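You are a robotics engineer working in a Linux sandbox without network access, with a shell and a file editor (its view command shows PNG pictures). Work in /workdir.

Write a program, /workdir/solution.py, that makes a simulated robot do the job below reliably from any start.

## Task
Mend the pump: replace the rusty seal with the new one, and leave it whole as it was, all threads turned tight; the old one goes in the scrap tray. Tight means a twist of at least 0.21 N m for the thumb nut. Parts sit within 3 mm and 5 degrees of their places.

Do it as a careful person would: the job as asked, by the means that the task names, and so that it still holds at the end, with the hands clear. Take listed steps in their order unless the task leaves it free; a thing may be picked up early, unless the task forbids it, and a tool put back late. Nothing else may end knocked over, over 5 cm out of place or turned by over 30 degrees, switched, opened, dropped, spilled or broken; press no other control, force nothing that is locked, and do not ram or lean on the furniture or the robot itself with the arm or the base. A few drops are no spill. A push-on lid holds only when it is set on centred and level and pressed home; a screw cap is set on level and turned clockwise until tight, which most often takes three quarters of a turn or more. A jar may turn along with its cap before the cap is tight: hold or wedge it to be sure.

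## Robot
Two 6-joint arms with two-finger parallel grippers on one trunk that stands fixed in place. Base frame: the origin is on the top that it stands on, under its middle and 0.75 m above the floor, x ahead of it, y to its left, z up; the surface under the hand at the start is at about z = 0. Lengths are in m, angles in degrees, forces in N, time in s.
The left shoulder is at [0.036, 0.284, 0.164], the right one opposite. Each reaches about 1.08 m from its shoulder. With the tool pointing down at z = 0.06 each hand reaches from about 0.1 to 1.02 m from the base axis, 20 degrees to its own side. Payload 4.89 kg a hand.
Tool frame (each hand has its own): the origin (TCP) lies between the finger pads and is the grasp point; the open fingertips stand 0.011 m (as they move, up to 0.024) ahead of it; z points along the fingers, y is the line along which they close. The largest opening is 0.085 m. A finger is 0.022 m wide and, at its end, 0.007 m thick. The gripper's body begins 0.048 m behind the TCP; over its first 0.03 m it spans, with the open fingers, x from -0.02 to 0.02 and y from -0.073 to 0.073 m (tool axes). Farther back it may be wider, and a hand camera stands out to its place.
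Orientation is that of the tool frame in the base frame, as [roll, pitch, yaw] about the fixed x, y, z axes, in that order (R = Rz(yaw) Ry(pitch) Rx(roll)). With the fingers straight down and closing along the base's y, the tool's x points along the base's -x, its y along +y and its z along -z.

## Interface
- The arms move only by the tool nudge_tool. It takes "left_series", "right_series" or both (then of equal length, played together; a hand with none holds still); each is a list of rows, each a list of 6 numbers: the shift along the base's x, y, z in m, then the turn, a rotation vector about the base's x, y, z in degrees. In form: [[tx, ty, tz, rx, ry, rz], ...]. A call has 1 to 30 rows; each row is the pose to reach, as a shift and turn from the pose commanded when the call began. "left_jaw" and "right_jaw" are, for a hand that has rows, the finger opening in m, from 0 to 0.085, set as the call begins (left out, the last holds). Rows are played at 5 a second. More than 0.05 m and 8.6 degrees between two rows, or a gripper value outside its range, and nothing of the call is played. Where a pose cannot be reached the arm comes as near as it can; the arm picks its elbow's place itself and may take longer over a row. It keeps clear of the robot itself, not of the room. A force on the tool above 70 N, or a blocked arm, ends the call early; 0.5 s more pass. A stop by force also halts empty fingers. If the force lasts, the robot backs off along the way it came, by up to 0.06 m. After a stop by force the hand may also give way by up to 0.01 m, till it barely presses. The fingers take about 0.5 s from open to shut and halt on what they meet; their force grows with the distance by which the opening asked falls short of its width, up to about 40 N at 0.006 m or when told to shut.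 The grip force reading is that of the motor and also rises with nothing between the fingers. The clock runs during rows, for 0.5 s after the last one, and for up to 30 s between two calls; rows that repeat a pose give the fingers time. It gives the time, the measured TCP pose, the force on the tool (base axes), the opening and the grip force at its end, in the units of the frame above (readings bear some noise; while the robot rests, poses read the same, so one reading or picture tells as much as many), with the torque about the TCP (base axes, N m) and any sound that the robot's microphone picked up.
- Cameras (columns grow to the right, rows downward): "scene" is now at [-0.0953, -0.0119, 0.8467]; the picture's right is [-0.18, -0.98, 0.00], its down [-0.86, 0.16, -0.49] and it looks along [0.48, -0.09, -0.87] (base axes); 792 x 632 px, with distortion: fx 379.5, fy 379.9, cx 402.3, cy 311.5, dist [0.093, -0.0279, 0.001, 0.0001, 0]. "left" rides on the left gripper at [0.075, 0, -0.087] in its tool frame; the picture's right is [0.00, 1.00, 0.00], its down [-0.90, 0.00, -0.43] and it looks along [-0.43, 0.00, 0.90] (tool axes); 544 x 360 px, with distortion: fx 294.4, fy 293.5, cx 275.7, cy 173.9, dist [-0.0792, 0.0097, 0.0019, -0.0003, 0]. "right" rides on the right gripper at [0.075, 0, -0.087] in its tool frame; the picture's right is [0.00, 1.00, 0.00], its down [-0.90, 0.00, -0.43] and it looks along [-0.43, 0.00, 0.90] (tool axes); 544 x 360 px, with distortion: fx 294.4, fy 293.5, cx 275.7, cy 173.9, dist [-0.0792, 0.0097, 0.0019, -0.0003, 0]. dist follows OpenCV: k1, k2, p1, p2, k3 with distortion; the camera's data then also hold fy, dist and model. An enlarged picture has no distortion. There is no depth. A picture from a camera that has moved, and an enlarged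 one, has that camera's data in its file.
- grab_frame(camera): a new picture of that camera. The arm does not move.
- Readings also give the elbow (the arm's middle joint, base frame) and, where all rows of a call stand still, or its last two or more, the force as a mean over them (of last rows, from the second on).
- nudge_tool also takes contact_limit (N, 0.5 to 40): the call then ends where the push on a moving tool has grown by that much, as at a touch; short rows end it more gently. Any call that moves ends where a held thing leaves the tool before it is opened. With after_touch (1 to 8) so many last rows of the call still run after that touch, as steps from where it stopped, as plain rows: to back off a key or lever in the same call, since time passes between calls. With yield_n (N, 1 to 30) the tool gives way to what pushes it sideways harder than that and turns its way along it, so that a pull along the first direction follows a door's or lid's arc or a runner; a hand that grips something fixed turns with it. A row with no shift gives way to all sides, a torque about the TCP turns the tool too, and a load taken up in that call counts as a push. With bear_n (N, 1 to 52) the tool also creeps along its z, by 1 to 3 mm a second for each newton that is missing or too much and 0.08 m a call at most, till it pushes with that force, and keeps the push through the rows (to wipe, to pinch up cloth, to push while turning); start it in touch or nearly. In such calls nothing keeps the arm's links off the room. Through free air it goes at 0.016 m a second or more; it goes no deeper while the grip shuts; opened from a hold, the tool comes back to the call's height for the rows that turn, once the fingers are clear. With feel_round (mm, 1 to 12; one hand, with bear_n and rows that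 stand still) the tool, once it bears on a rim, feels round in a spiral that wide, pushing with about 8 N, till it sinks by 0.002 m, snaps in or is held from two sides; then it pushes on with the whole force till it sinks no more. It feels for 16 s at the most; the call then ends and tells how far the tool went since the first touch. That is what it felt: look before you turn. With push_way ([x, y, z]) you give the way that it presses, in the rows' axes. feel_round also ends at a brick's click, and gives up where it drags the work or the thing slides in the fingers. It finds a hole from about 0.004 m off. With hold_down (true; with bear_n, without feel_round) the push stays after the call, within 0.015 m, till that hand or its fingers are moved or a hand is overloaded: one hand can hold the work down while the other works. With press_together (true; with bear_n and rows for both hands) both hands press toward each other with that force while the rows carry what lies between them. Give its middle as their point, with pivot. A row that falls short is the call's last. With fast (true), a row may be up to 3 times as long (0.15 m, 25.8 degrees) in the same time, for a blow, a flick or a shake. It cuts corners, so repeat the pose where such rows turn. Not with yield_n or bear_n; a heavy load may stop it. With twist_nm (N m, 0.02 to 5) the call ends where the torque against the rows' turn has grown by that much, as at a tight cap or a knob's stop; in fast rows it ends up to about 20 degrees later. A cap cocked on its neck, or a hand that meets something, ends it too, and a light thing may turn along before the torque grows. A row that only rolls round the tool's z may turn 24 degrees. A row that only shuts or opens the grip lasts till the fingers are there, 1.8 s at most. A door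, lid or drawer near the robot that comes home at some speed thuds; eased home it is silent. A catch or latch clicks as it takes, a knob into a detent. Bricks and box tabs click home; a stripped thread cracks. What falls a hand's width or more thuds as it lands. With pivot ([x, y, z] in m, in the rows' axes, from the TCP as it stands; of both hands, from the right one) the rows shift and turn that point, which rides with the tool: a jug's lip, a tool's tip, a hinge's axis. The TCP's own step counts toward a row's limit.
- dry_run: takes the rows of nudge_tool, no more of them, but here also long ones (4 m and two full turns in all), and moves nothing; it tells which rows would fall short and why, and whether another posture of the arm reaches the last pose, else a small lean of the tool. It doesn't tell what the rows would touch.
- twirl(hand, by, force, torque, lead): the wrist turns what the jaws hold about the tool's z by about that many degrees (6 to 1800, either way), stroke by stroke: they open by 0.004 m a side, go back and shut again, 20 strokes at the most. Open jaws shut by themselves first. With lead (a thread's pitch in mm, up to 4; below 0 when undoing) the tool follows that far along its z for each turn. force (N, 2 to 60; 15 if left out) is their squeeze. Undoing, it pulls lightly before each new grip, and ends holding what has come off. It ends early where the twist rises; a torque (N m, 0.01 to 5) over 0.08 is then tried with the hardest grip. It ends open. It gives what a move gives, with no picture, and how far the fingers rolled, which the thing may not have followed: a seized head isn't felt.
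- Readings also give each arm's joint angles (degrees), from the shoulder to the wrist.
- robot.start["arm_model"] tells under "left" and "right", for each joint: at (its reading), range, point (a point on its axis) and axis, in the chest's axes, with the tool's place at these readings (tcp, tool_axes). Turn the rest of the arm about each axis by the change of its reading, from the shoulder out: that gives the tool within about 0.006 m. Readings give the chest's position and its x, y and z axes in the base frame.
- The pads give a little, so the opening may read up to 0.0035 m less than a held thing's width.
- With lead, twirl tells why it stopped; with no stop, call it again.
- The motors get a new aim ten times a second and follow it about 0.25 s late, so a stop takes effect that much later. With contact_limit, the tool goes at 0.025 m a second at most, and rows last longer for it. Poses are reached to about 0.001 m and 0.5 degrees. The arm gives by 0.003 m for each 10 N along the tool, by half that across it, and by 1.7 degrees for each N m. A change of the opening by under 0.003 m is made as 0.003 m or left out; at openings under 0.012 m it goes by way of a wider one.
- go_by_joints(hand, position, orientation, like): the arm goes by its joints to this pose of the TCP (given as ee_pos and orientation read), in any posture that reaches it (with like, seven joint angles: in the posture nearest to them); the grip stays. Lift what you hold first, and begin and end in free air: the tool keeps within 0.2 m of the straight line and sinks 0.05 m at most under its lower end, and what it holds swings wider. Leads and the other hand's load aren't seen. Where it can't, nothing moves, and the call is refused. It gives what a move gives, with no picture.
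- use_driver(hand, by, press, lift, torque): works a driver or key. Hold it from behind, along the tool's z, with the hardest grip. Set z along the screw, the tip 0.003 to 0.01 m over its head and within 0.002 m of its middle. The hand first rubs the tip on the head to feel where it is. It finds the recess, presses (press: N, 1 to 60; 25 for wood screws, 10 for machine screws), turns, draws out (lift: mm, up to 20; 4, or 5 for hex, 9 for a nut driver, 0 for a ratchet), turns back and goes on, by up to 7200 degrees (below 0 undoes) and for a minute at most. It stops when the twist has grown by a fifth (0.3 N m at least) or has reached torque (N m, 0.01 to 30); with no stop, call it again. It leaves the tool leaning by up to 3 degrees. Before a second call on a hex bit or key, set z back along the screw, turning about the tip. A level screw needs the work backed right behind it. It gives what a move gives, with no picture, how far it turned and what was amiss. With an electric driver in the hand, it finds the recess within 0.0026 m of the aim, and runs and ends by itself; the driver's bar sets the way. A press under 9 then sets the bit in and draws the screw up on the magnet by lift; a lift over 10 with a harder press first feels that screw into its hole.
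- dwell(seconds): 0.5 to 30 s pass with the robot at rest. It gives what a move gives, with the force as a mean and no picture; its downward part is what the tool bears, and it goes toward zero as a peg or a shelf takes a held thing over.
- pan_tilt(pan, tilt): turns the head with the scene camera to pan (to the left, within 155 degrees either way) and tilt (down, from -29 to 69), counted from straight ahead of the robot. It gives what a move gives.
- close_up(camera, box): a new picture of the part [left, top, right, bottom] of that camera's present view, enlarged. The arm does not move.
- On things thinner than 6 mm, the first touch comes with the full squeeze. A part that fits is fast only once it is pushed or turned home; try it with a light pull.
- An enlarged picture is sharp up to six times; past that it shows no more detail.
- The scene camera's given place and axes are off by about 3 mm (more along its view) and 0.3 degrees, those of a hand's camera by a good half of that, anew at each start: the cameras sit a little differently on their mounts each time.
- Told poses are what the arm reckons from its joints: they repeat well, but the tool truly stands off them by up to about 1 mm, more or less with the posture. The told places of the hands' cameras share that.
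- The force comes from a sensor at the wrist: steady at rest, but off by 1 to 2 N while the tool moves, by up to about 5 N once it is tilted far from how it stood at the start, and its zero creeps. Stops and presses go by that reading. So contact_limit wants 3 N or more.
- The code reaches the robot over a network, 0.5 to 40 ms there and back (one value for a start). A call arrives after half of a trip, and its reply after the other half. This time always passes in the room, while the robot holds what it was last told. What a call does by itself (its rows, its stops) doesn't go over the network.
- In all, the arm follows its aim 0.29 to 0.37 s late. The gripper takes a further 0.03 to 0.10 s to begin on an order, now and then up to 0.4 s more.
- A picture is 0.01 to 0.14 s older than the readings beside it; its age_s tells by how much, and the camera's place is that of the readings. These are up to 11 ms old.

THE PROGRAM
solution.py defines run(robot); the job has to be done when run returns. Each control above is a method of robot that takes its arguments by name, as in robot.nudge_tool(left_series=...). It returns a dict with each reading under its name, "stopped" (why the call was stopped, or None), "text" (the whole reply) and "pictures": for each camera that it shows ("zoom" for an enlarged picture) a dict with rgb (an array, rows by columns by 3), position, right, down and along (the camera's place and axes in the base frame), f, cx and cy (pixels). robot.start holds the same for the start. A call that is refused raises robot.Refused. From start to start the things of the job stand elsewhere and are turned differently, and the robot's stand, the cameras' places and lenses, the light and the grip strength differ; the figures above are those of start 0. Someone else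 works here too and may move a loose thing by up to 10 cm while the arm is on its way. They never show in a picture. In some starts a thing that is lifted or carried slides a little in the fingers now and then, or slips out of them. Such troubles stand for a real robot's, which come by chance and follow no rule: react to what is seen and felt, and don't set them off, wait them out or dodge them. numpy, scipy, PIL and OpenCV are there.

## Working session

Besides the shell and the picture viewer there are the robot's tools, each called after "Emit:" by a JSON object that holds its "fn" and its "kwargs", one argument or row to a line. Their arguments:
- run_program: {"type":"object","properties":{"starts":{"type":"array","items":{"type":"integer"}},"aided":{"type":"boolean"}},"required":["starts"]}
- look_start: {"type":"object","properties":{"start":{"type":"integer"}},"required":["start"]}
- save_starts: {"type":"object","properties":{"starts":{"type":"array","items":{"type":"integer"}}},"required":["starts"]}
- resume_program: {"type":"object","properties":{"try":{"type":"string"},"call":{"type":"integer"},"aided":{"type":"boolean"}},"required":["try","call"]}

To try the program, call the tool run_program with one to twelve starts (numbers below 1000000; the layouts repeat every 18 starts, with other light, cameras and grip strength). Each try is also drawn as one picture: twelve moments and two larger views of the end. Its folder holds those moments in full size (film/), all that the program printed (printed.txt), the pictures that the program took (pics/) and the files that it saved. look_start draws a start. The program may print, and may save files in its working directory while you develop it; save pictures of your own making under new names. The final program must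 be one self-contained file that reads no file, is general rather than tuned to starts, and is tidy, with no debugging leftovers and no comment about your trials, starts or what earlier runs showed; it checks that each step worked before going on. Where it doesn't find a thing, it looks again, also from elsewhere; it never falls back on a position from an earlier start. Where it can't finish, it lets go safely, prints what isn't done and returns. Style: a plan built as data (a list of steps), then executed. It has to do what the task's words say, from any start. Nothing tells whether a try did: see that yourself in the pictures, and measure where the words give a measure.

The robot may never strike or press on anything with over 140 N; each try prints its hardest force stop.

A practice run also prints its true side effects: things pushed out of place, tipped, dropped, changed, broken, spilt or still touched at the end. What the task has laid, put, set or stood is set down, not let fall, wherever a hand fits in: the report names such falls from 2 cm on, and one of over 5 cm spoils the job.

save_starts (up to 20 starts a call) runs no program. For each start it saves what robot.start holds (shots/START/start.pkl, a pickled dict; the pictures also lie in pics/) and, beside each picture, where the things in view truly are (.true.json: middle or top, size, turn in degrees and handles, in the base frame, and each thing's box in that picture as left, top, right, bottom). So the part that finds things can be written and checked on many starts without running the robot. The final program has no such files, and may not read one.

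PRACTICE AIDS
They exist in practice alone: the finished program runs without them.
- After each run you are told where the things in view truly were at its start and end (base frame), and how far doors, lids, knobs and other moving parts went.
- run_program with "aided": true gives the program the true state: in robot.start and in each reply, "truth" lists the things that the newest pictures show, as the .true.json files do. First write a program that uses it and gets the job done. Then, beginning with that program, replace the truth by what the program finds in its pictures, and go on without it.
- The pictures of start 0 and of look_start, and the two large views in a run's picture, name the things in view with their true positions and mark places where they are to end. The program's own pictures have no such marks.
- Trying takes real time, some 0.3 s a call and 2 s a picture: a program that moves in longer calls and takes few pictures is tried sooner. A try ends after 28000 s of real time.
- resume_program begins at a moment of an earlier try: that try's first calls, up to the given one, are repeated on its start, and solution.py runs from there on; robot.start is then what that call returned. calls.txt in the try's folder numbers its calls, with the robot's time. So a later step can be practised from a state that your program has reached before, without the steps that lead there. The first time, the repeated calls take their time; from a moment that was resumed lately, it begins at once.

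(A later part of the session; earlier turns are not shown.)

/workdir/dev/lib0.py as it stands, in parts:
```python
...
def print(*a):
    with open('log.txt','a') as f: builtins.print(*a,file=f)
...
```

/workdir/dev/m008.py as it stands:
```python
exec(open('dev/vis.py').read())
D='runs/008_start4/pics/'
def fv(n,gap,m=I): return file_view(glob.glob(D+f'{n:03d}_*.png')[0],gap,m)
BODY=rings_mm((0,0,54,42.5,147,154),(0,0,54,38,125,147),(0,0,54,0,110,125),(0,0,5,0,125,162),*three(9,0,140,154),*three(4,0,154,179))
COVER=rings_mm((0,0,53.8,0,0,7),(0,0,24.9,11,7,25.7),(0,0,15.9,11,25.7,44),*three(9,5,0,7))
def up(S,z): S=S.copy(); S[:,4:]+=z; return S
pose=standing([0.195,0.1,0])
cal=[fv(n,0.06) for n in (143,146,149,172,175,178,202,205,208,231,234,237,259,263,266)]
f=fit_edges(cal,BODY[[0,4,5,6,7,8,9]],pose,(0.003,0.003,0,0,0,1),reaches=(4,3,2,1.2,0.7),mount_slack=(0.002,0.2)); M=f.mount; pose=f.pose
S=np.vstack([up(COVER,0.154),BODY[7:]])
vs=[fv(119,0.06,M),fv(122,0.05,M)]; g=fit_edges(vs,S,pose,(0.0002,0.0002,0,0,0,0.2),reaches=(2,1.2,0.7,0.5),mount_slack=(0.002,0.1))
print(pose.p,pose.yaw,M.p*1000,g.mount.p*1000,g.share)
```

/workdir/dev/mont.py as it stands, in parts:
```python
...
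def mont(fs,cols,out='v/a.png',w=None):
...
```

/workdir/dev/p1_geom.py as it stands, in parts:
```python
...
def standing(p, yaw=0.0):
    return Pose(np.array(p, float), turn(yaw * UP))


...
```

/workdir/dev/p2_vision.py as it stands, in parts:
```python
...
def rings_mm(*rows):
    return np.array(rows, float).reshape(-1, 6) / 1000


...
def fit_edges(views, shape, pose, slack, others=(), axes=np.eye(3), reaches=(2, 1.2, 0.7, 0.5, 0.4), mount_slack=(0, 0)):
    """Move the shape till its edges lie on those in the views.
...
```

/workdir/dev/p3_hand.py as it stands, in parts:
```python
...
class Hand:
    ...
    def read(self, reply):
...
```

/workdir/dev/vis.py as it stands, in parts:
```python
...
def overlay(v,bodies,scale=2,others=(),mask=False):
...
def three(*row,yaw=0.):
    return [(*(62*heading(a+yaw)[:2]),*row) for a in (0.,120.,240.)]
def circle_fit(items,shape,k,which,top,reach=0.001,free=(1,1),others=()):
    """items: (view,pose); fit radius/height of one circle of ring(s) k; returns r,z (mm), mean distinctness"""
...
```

View /workdir/v/a.png

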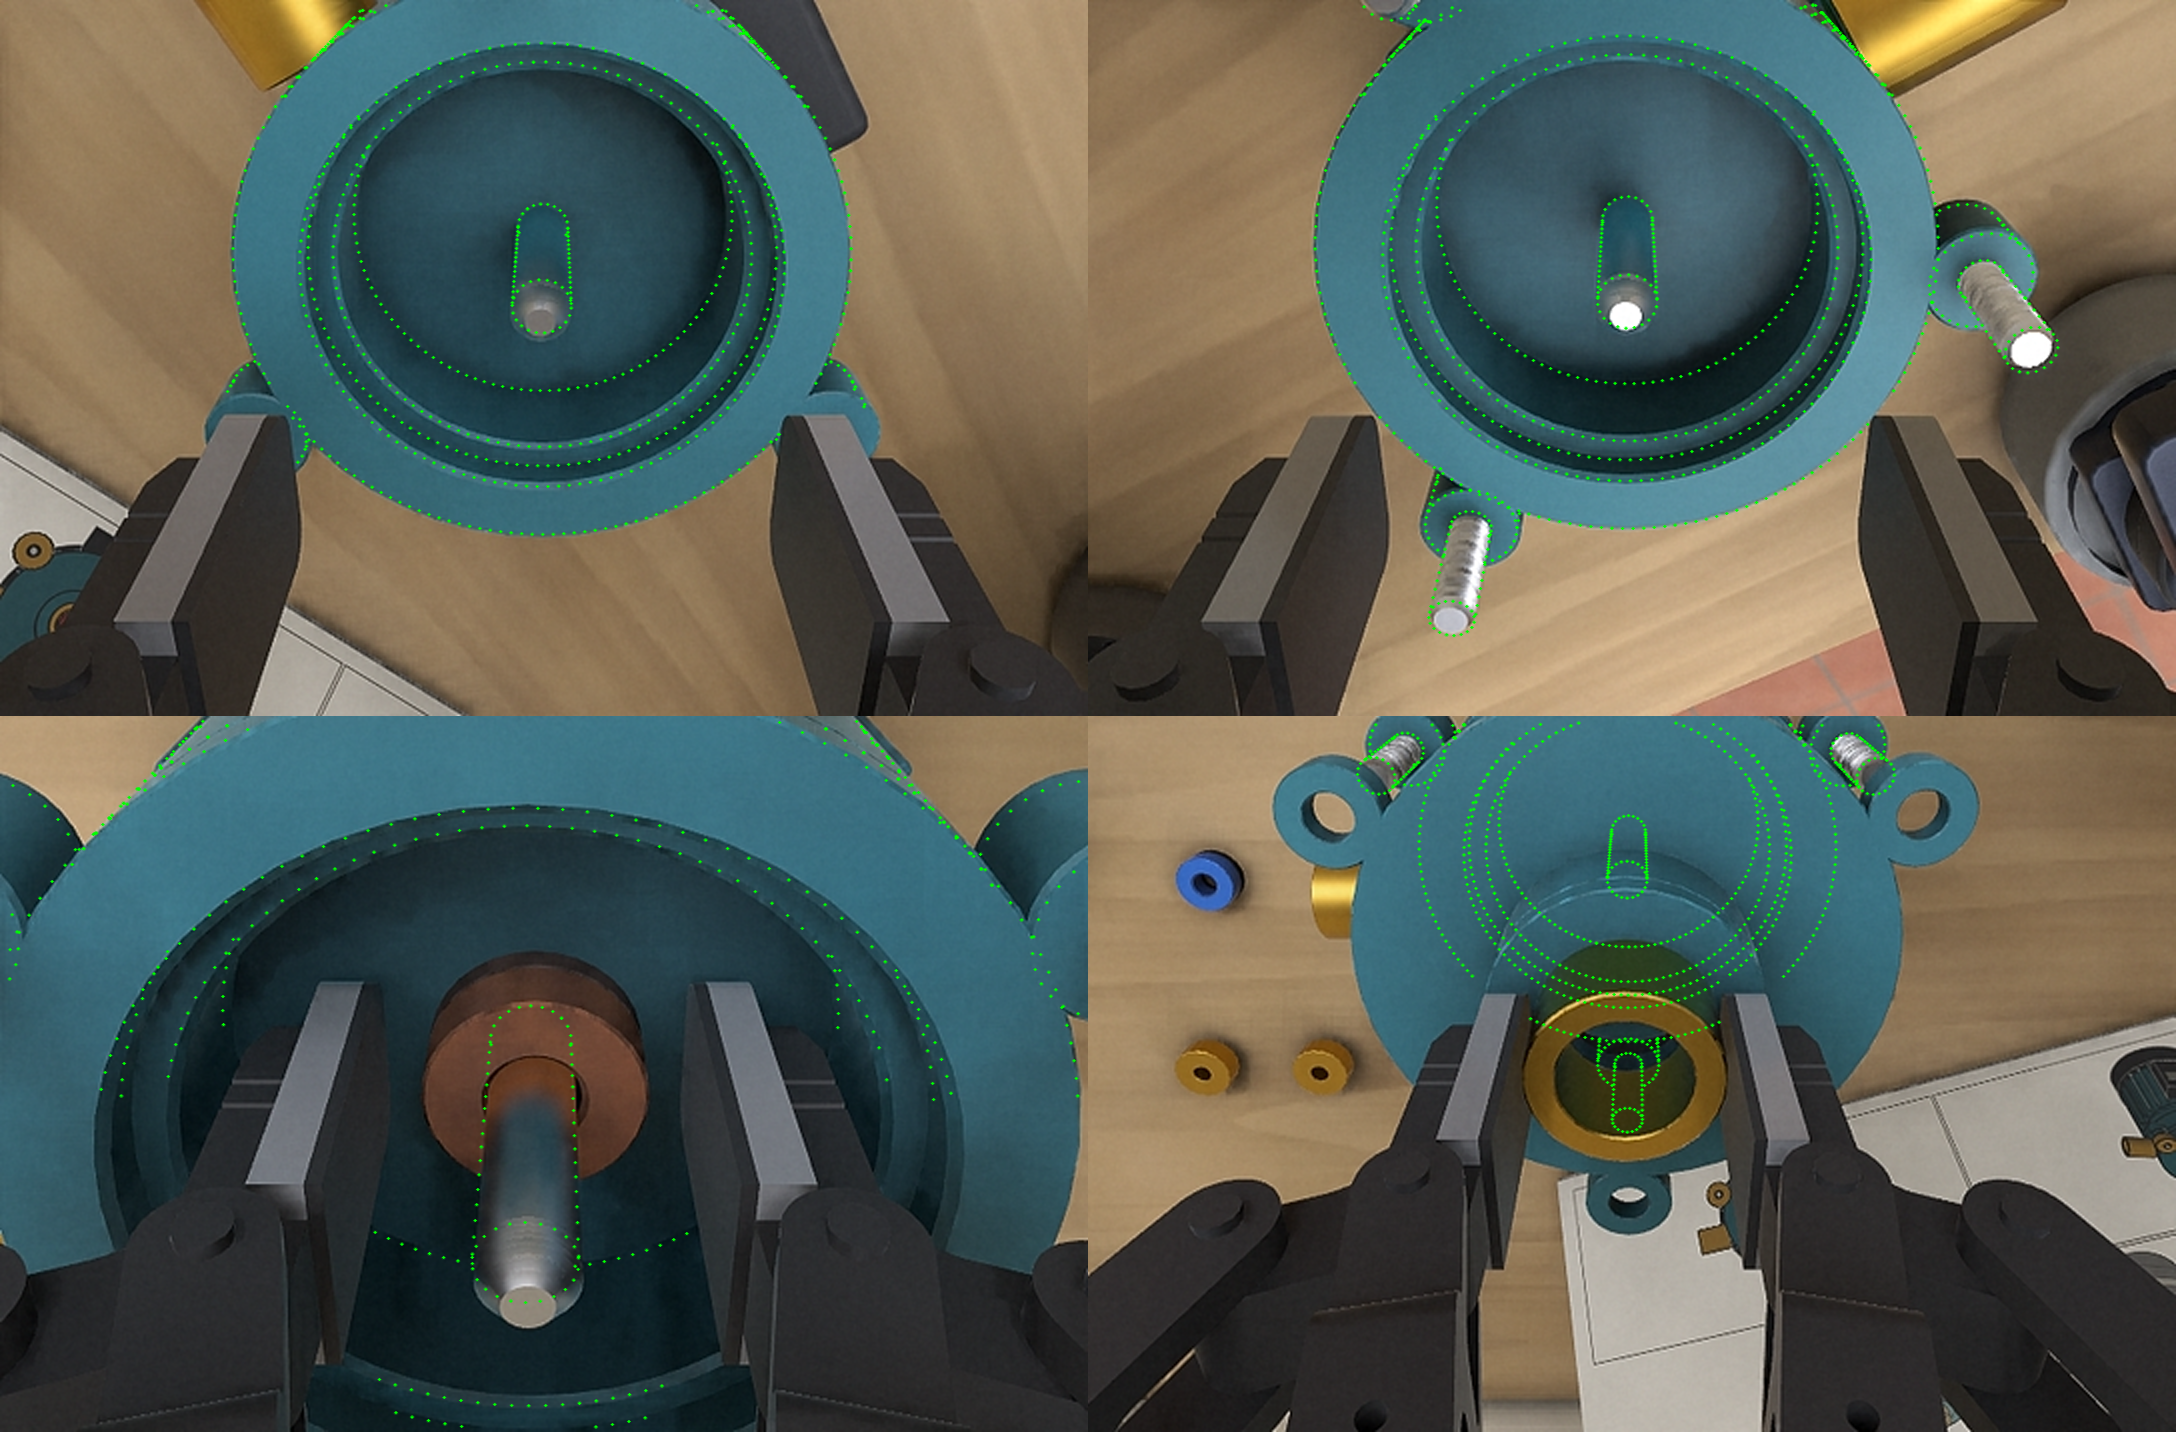

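```bash
cd /workdir; python3 - <<'E'
exec(open('dev/m008.py').read())
BODY=rings_mm((0,0,53.9,43.4,147,154),(0,0,53.9,36.9,125,147),(0,0,5,0,125,164),*three(10,0,140,154),*three(4,0,154,178.3))
DIF=rings_mm((0,0,41,14,0,5),(0,0,19,14,5,22)); CAP=rings_mm((0,0,10,5,0,11),(0,0,10,0,11,14.5)); IMP=rings_mm((0,0,35,5.5,0,3),(0,0,12,5.5,3,20)); SEAL=rings_mm((0,0,12.5,5.6,0,4),(0,0,13,5.6,4,12))
O=[(BODY,pose)]
def rep(S,pics,z,names,others=O,free=(1,1)):
    vs=[fv(n,g,M) for n,g in pics]; f=fit_edges(vs,S,pose*standing([0,0,z]),(0.002,0.002,0,0,0,0),others,reaches=(2,1.2,0.7)); print('off',((f.pose.p-pose.p)*1000).round(2),round(f.share,2))
    for name,k,w,t in names: print('  ',name,np.array(circle_fit([(v,f.pose) for v in vs],S,k,w,t,0.0015,free,others)))
    return overlay(vs[-1],[(S,f.pose)],others=others)
ims=[rep(DIF,[(143,.06),(146,.06),(149,.06),(153,.055)],0.147,[('plate',0,'o',1),('hub',1,'o',1),('hub foot',1,'o',0),('bore',1,'i',1),('bore bot',0,'i',0)]),
rep(CAP,[(172,.06),(175,.06),(178,.06),(182,.036)],0.157,[('top',1,'o',1),('bot',0,'o',0)]),
rep(IMP,[(202,.06),(205,.06),(208,.06),(212,.04)],0.137,[('disc',0,'o',1),('hub',1,'o',1),('hub foot',1,'o',0),('bore',1,'i',1)]),
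rep(SEAL,[(231,.06),(234,.06),(237,.06),(240,.036)],0.125,[('top',1,'o',1),('mid',1,'o',0),('bot',0,'o',0),('bore',1,'i',1)])]
COVER=rings_mm((0,0,53.8,20,0,7),(0,0,24.9,20,7,22),(0,0,24.9,11,22,25.7),(0,0,15.9,11,25.7,44),*three(10,5,0,7))
v=fv(131,0.032,M); f=fit_edges([v],COVER,standing([0.195,0.1,0.2017]),(0.002,0.002,0.002,1,1,2),reaches=(3,2,1.2,0.7)); print(f.pose.p,f.pose.tilt,f.pose.yaw,f.share)
for name,k,w,t in (('ear',[4,5,6],'o',1),('ear bot',[4,5,6],'o',0),('hole',[4,5,6],'i',1),('hole bot',[4,5,6],'i',0)): print(name,np.array(circle_fit([(v,f.pose)],COVER,k,w,t,0.0015)))
ims.append(overlay(v,[(COVER,f.pose)]))
NUT=rings_mm((0,0,9,4.4,0,5),(0,0,13.65,4.4,5,15.7))
v=fv(70,0.027,M); f=fit_edges([v],NUT,standing([0.164,0.1534,0.1955]),(0.002,0.002,0.002,0,0,0),reaches=(2,1.2,0.7)); print(f.pose.p,f.share); ims.append(overlay(v,[(NUT,f.pose)]))
mont(ims,3,w=660)
E
```

```text
[0.19476073 0.09955904 0.        ] -0.26065701154414345 [ 1.34157721 -0.18181778 -1.04478951] [-0.34093528 -0.05022484  0.36999172] 0.6599664923298502
off [1.00e-01 3.20e-01 1.47e+02] 0.66
   plate [4.09e+01 6.34e+00 1.00e+00 1.20e-01 3.17e+02]
   hub [1.878e+01 2.173e+01 8.900e-01 1.500e-01 3.600e+02]
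   hub foot [1.893e+01 6.250e+00 6.400e-01 1.700e-01 1.760e+02]
   bore [1.404e+01 2.198e+01 1.000e+00 1.200e-01 3.600e+02]
   bore bot [ 13.72   2.27   0.51   0.5  150.  ]
off [  0.25   0.19 157.  ] 0.66
   top [9.810e+00 1.329e+01 1.000e+00 1.600e-01 3.600e+02]
   bot [9.80e+00 7.70e-01 9.90e-01 1.50e-01 1.98e+02]
off [1.30e-01 3.00e-01 1.37e+02] 0.8
   disc [3.475e+01 2.740e+00 1.000e+00 5.000e-02 3.340e+02]
   hub [1.177e+01 1.934e+01 9.900e-01 1.700e-01 3.600e+02]
   hub foot [ 12.08   3.31   0.96   0.2  192.  ]
   bore [5.660e+00 2.016e+01 1.000e+00 7.000e-02 2.400e+02]
off [9.00e-02 4.50e-01 1.25e+02] 0.79
   top [1.290e+01 1.226e+01 1.000e+00 1.300e-01 3.130e+02]
   mid [1.275e+01 3.200e-01 1.000e+00 1.800e-01 1.890e+02]
   bot [ 1.264e+01 -3.000e-02  1.000e+00  1.700e-01  1.630e+02]
   bore [6.010e+00 1.178e+01 1.000e+00 1.600e-01 2.420e+02]
[0.19429019 0.09999308 0.20171328] 0.17118069018102092 -0.017955068487356382 0.7882717141482112
ear [9.94e+00 6.87e+00 8.40e-01 6.00e-02 2.70e+02]
ear bot [9.92e+00 6.60e-01 1.00e+00 6.00e-02 8.30e+01]
hole [4.67e+00 6.97e+00 1.00e+00 4.00e-02 2.70e+02]
hole bot [4.57e+00 2.03e+00 1.00e+00 3.00e-02 1.11e+02]
[0.16361327 0.15241857 0.19439618] 0.8368142250581845
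```

View /workdir/v/a.png

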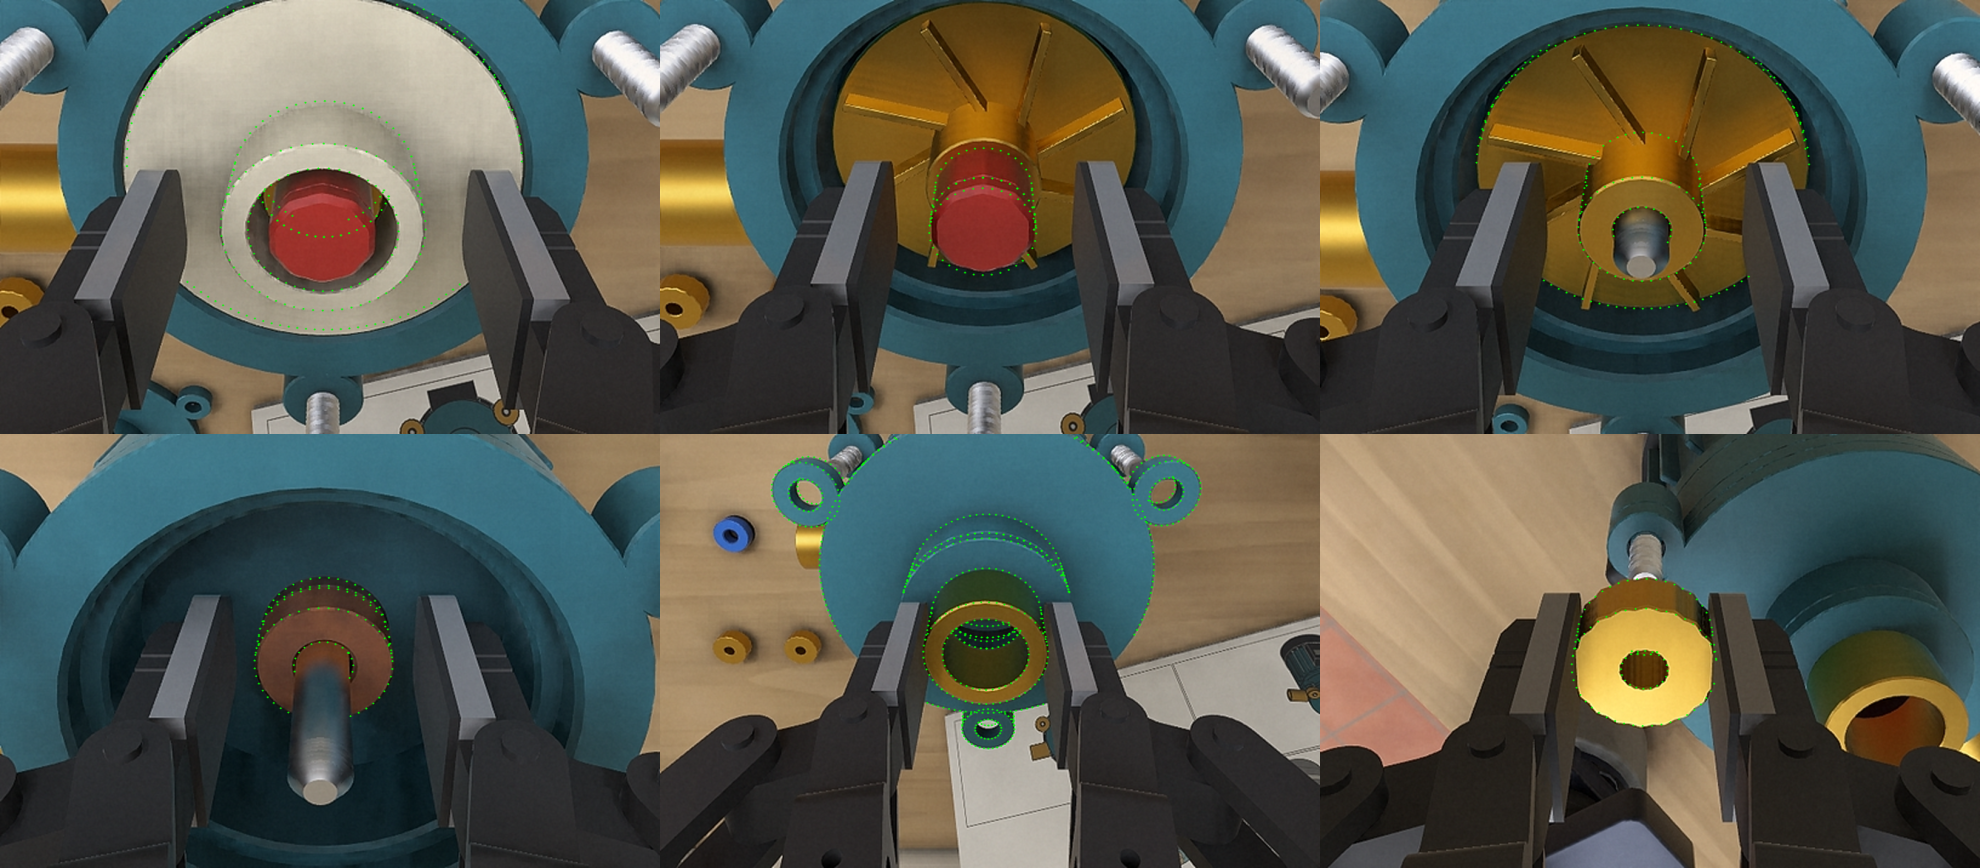

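```bash
cd /workdir; ls; ls dev runs
```

```text
dev
pics
runs
shots
solution.py
start0
v
dev:
e1.py
e2.py
e3.py
e4.py
e5.py
e6.py
e7.py
harness.py
lib0.py
m008.py
mast.py
mont.py
p1_geom.py
p2_vision.py
p3_hand.py
replay.py
t_geom.py
vis.py

runs:
002_start1
003_start0
004_start4
005_start4
006_start4
006_start6
006_start7
006_start9
007_start10
007_start4
007_start5
007_start6
007_start7
007_start8
007_start9
008_start4
008_start7
008_start9
009_start18
009_start19
009_start20
009_start21
009_start22
009_start23
009_start25
009_start29
009_start30
009_start32
009_start33
009_start34
010_start37
010_start40
010_start42
010_start44
010_start46
010_start47
010_start49
010_start53
010_start55
010_start58
010_start60
010_start66
```

```bash
cd /workdir; cat dev/p1_geom.py
```

```text
"""Mend the pump: strip it, scrap the rusty seal, fit the new one and build the pump up again.

Lengths are in metres and angles in degrees, in the robot's base frame unless stated.
"""
from dataclasses import dataclass, field

import cv2
import numpy as np
from scipy.spatial.transform import Rotation

UP = np.array([0.0, 0.0, 1.0])


class Trouble(Exception):
    """Something could not be done."""


# ---------------------------------------------------------------- geometry

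def unit(v):
    return v / np.maximum(np.linalg.norm(v, axis=-1, keepdims=True), 1e-12)


def wrap(angle, period=360.0):
    return (angle + period / 2) % period - period / 2


def heading(angle):
    """Level unit vector(s) at that azimuth."""
    a = np.radians(angle)
    return np.stack([np.cos(a), np.sin(a), np.zeros_like(a)], -1)


def azimuth(v):
    return np.degrees(np.arctan2(v[..., 1], v[..., 0]))


def turn(rotvec):
    return Rotation.from_rotvec(rotvec, degrees=True).as_matrix()


def turn_between(a, b):
    """Rotation vector that takes orientation a to orientation b."""
    return Rotation.from_matrix(b @ a.T).as_rotvec(degrees=True)


def swing(a, b):
    """Smallest rotation that takes direction a to direction b."""
    axis = np.cross(a, b)
    if np.linalg.norm(axis) < 1e-9:
        return np.eye(3) if a @ b > 0 else turn(180 * unit(np.cross(a, [0.6, 0.8, 0.1])))
    return turn(unit(axis) * np.degrees(np.arctan2(np.linalg.norm(axis), a @ b)))


def tool_down(yaw, lean=0.0):
    """Tool pointing down with its camera towards azimuth yaw; lean tips the wrist that way."""
    x, y = heading(yaw), heading(yaw - 90.0)
    return turn(-lean * y) @ np.stack([x, y, -UP], 1)


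def at_height(p, z):
    return np.array([p[0], p[1], z], float)


def gap_xy(a, b):
    return float(np.hypot(a[0] - b[0], a[1] - b[1]))


@dataclass
class Pose:
    p: np.ndarray
    R: np.ndarray = field(default_factory=lambda: np.eye(3))

    def __mul__(self, other):
        return Pose(self.p + self.R @ other.p, self.R @ other.R)

    def inverse(self):
        return Pose(-self.R.T @ self.p, self.R.T)

    def apply(self, points):
        return np.asarray(points) @ self.R.T + self.p

    def shifted(self, d):
        return Pose(self.p + d, self.R)

    @property
    def yaw(self):
        return float(azimuth(self.R[:, 0]))

    @property
    def tilt(self):
        return float(np.degrees(np.arccos(np.clip(self.R[2, 2], -1, 1))))


def standing(p, yaw=0.0):
    return Pose(np.array(p, float), turn(yaw * UP))


# An obstacle is a function that gives the signed distance of points from a solid.

def outside(excess):
    return np.linalg.norm(np.maximum(excess, 0), axis=-1) + np.minimum(excess.max(-1), 0)


def solid_box(pose, low, high):
    middle, half = (np.array(high) + low) / 2, (np.array(high) - low) / 2
    return lambda P: outside(np.abs((P - pose.p) @ pose.R - middle) - half)


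def solid_drum(centre, radius, low, high):
    def distance(P):
        across = np.hypot(P[..., 0] - centre[0], P[..., 1] - centre[1]) - radius
        return outside(np.stack([across, np.abs(P[..., 2] - (low + high) / 2) - (high - low) / 2], -1))
    return distance


def rod_distance(P, a, b, radius):
    along = np.clip(((P - a) * (b - a)).sum(-1) / ((b - a) ** 2).sum(-1), 0, 1)
    return np.linalg.norm(P - a - along[..., None] * (b - a), axis=-1) - radius


def solid_rod(a, b, radius):
    return lambda P: rod_distance(P, np.asarray(a), np.asarray(b), radius)


def solid_easel(pose):
    """The leaflet: a board that leans back from its front edge, whose right end is at pose."""
    def distance(P):
        x, y, z = np.moveaxis((P - pose.p) @ pose.R, -1, 0)
        return np.maximum.reduce([0.574 * z - 0.819 * x, z - 0.27, -y, y - 0.43, x - 0.2])
    return distance


MAST = [solid_drum((0, 0), 0.048, 0, 0.09),
        solid_box(standing([0, 0, 0]), (-0.12, -0.027, 0.085), (0.071, 0.027, 0.118)),
        solid_rod((0, 0, 0.11), (-0.15, 0, 0.75), 0.02)]


# ---------------------------------------------------------------- the arms' shape

def tip_reach(gap):
    """How far the fingertips stand ahead of the TCP at that opening."""
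    return float(np.interp(gap, [0.0, 0.02, 0.04, 0.06, 0.085], [0.024, 0.0235, 0.022, 0.0185, 0.011]))


def gripper_balls(gap):
    """Balls (x, y, z, radius), in tool axes, that wrap the fingers, the gripper and its camera."""
    tip, half = tip_reach(gap), gap / 2
    balls = [(0, 0, z, 0.042) for z in (-0.11, -0.135, -0.16, -0.185)]
    balls += [(0.078, 0, -0.099, 0.022), (0.052, 0, -0.112, 0.018), (0, 0, -0.085, 0.028)]
    for side in (-1, 1):
        for x in (-0.007, 0.007):
            balls += [(x, side * (half + 0.0035), tip - 0.004, 0.004),
                      (x, side * (half + 0.006), tip - 0.013, 0.007),
                      (x * 0.7, side * (half + 0.009), tip - 0.028, 0.010)]
        balls += [(0, side * (half + 0.013), tip - 0.046, 0.016),
                  (0, side * (half / 2 + 0.032), tip - 0.067, 0.02),
                  (0, side * (half / 3 + 0.042), tip - 0.088, 0.02)]
    return np.array(balls)


class ArmShape:
    """Kinematics and bulk of one arm, with its elbow up."""
    UPPER, FORE, SIDE, WRIST, TOOL, SHOULDER_Z = 0.425, 0.392, 0.134, 0.1, 0.2422, 0.164

    def __init__(self, start, side):
        self.sign = 1.0 if side == "right" else -1.0
        self.base = at_height(start["arm_model"][side]["point"][0], self.SHOULDER_Z)

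    def axes(self, p, z):
        """The arm's forward and sideways directions, and the axis of its last joint but one."""
        d = p - self.TOOL * z - self.base
        radius = np.maximum(np.hypot(d[..., 0], d[..., 1]), self.SIDE + 1e-6)
        forward = heading(azimuth(d) - self.sign * np.degrees(np.arcsin(self.SIDE / radius)))
        aside = self.sign * np.cross(UP, forward)
        return forward, aside, self.sign * unit(np.cross(z, aside))

    def roll(self, pose):
        """Angle of the last joint about the tool's z; zero is the middle of its range."""
        z, home = pose.R[:, 2], -self.axes(pose.p, pose.R[:, 2])[2]
        return float(np.degrees(np.arctan2(np.cross(home, pose.R[:, 0]) @ z, home @ pose.R[:, 0])))

    def rolled(self, p, z, roll):
        x = turn(roll * z) @ -self.axes(p, z)[2]
        return Pose(p, np.stack([x, np.cross(z, x), z], 1))

    def links(self, p, z):
        """For tool places p and directions z: the links as rods, and whether the arm gets there."""
        forward, aside, axis = self.axes(p, z)
        wrist3 = p - self.TOOL * z
        wrist2 = wrist3 - self.WRIST * axis
        wrist1 = wrist2 - 0.127 * aside
        out, up = ((wrist1 - self.base) * forward).sum(-1), wrist1[..., 2] - self.SHOULDER_Z
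        span = np.hypot(out, up)
        spread = (self.UPPER ** 2 + span ** 2 - self.FORE ** 2) / (2 * self.UPPER * span)
        lean = np.arctan2(out, up) - np.arccos(np.clip(spread, -1, 1))
        elbow = self.base + self.UPPER * (np.sin(lean)[..., None] * forward + np.cos(lean)[..., None] * UP)
        base = np.broadcast_to(self.base, elbow.shape)
        rods = [(base - 0.15 * UP, base + 0.01 * UP, 0.066),
                (base, base + 0.15 * aside, 0.06),
                (base + 0.138 * aside, elbow + 0.138 * aside, 0.05),
                (elbow, elbow + 0.15 * aside, 0.06),
                (elbow, wrist1, 0.04),
                (wrist1 - 0.012 * aside, wrist2, 0.042),
                (wrist2 - 0.02 * axis, wrist3, 0.042),
                (wrist3 - 0.02 * z, wrist3 + 0.06 * z, 0.042)]
        return rods, (span > 0.125) & (span < 0.8) & (out > 0.02) & (np.abs((z * aside).sum(-1)) < 0.95)

    def solids(self, pose, gap):
        rods, _ = self.links(pose.p, pose.R[:, 2])
        reach = max(0.05 + gap / 3, 0.1)
        return [solid_rod(*rod) for rod in rods] + [solid_rod(*pose.apply([[0, 0, -0.1], [0, 0, -0.07]]), reach)]

    def clearance(self, poses, gap, obstacles, load=None):
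        """For each tool pose, the least distance of the arm from the obstacles and from itself."""
        p, R = np.array([q.p for q in poses]), np.array([q.R for q in poses])
        rods, reachable = self.links(p, R[:, :, 2])
        balls = gripper_balls(gap) if load is None else np.vstack([gripper_balls(gap), load])
        hand = p[:, None] + np.einsum("nij,kj->nki", R, balls[:, :3])
        points, radii = [hand], [balls[:, 3]]
        for (a, b, radius), count in zip(rods[1:], (3, 7, 3, 9, 4, 4, 3)):
            points.append(a[:, None] + np.linspace(0, 1, count)[:, None] * (b - a)[:, None])
            radii.append(np.full(count, radius))
        points, radii = np.concatenate(points, 1), np.concatenate(radii)
        least = np.where(reachable, 1.0, -1.0)
        for a, b, radius in rods[:5]:
            least = np.minimum(least, (rod_distance(hand, a[:, None], b[:, None], radius) - balls[:, 3]).min(1))
        for distance in obstacles:
            least = np.minimum(least, (distance(points) - radii).min(1))
        bulky = radii > 0.015
        return np.minimum(least, (points[:, bulky, 2] - radii[bulky]).min(1))
```

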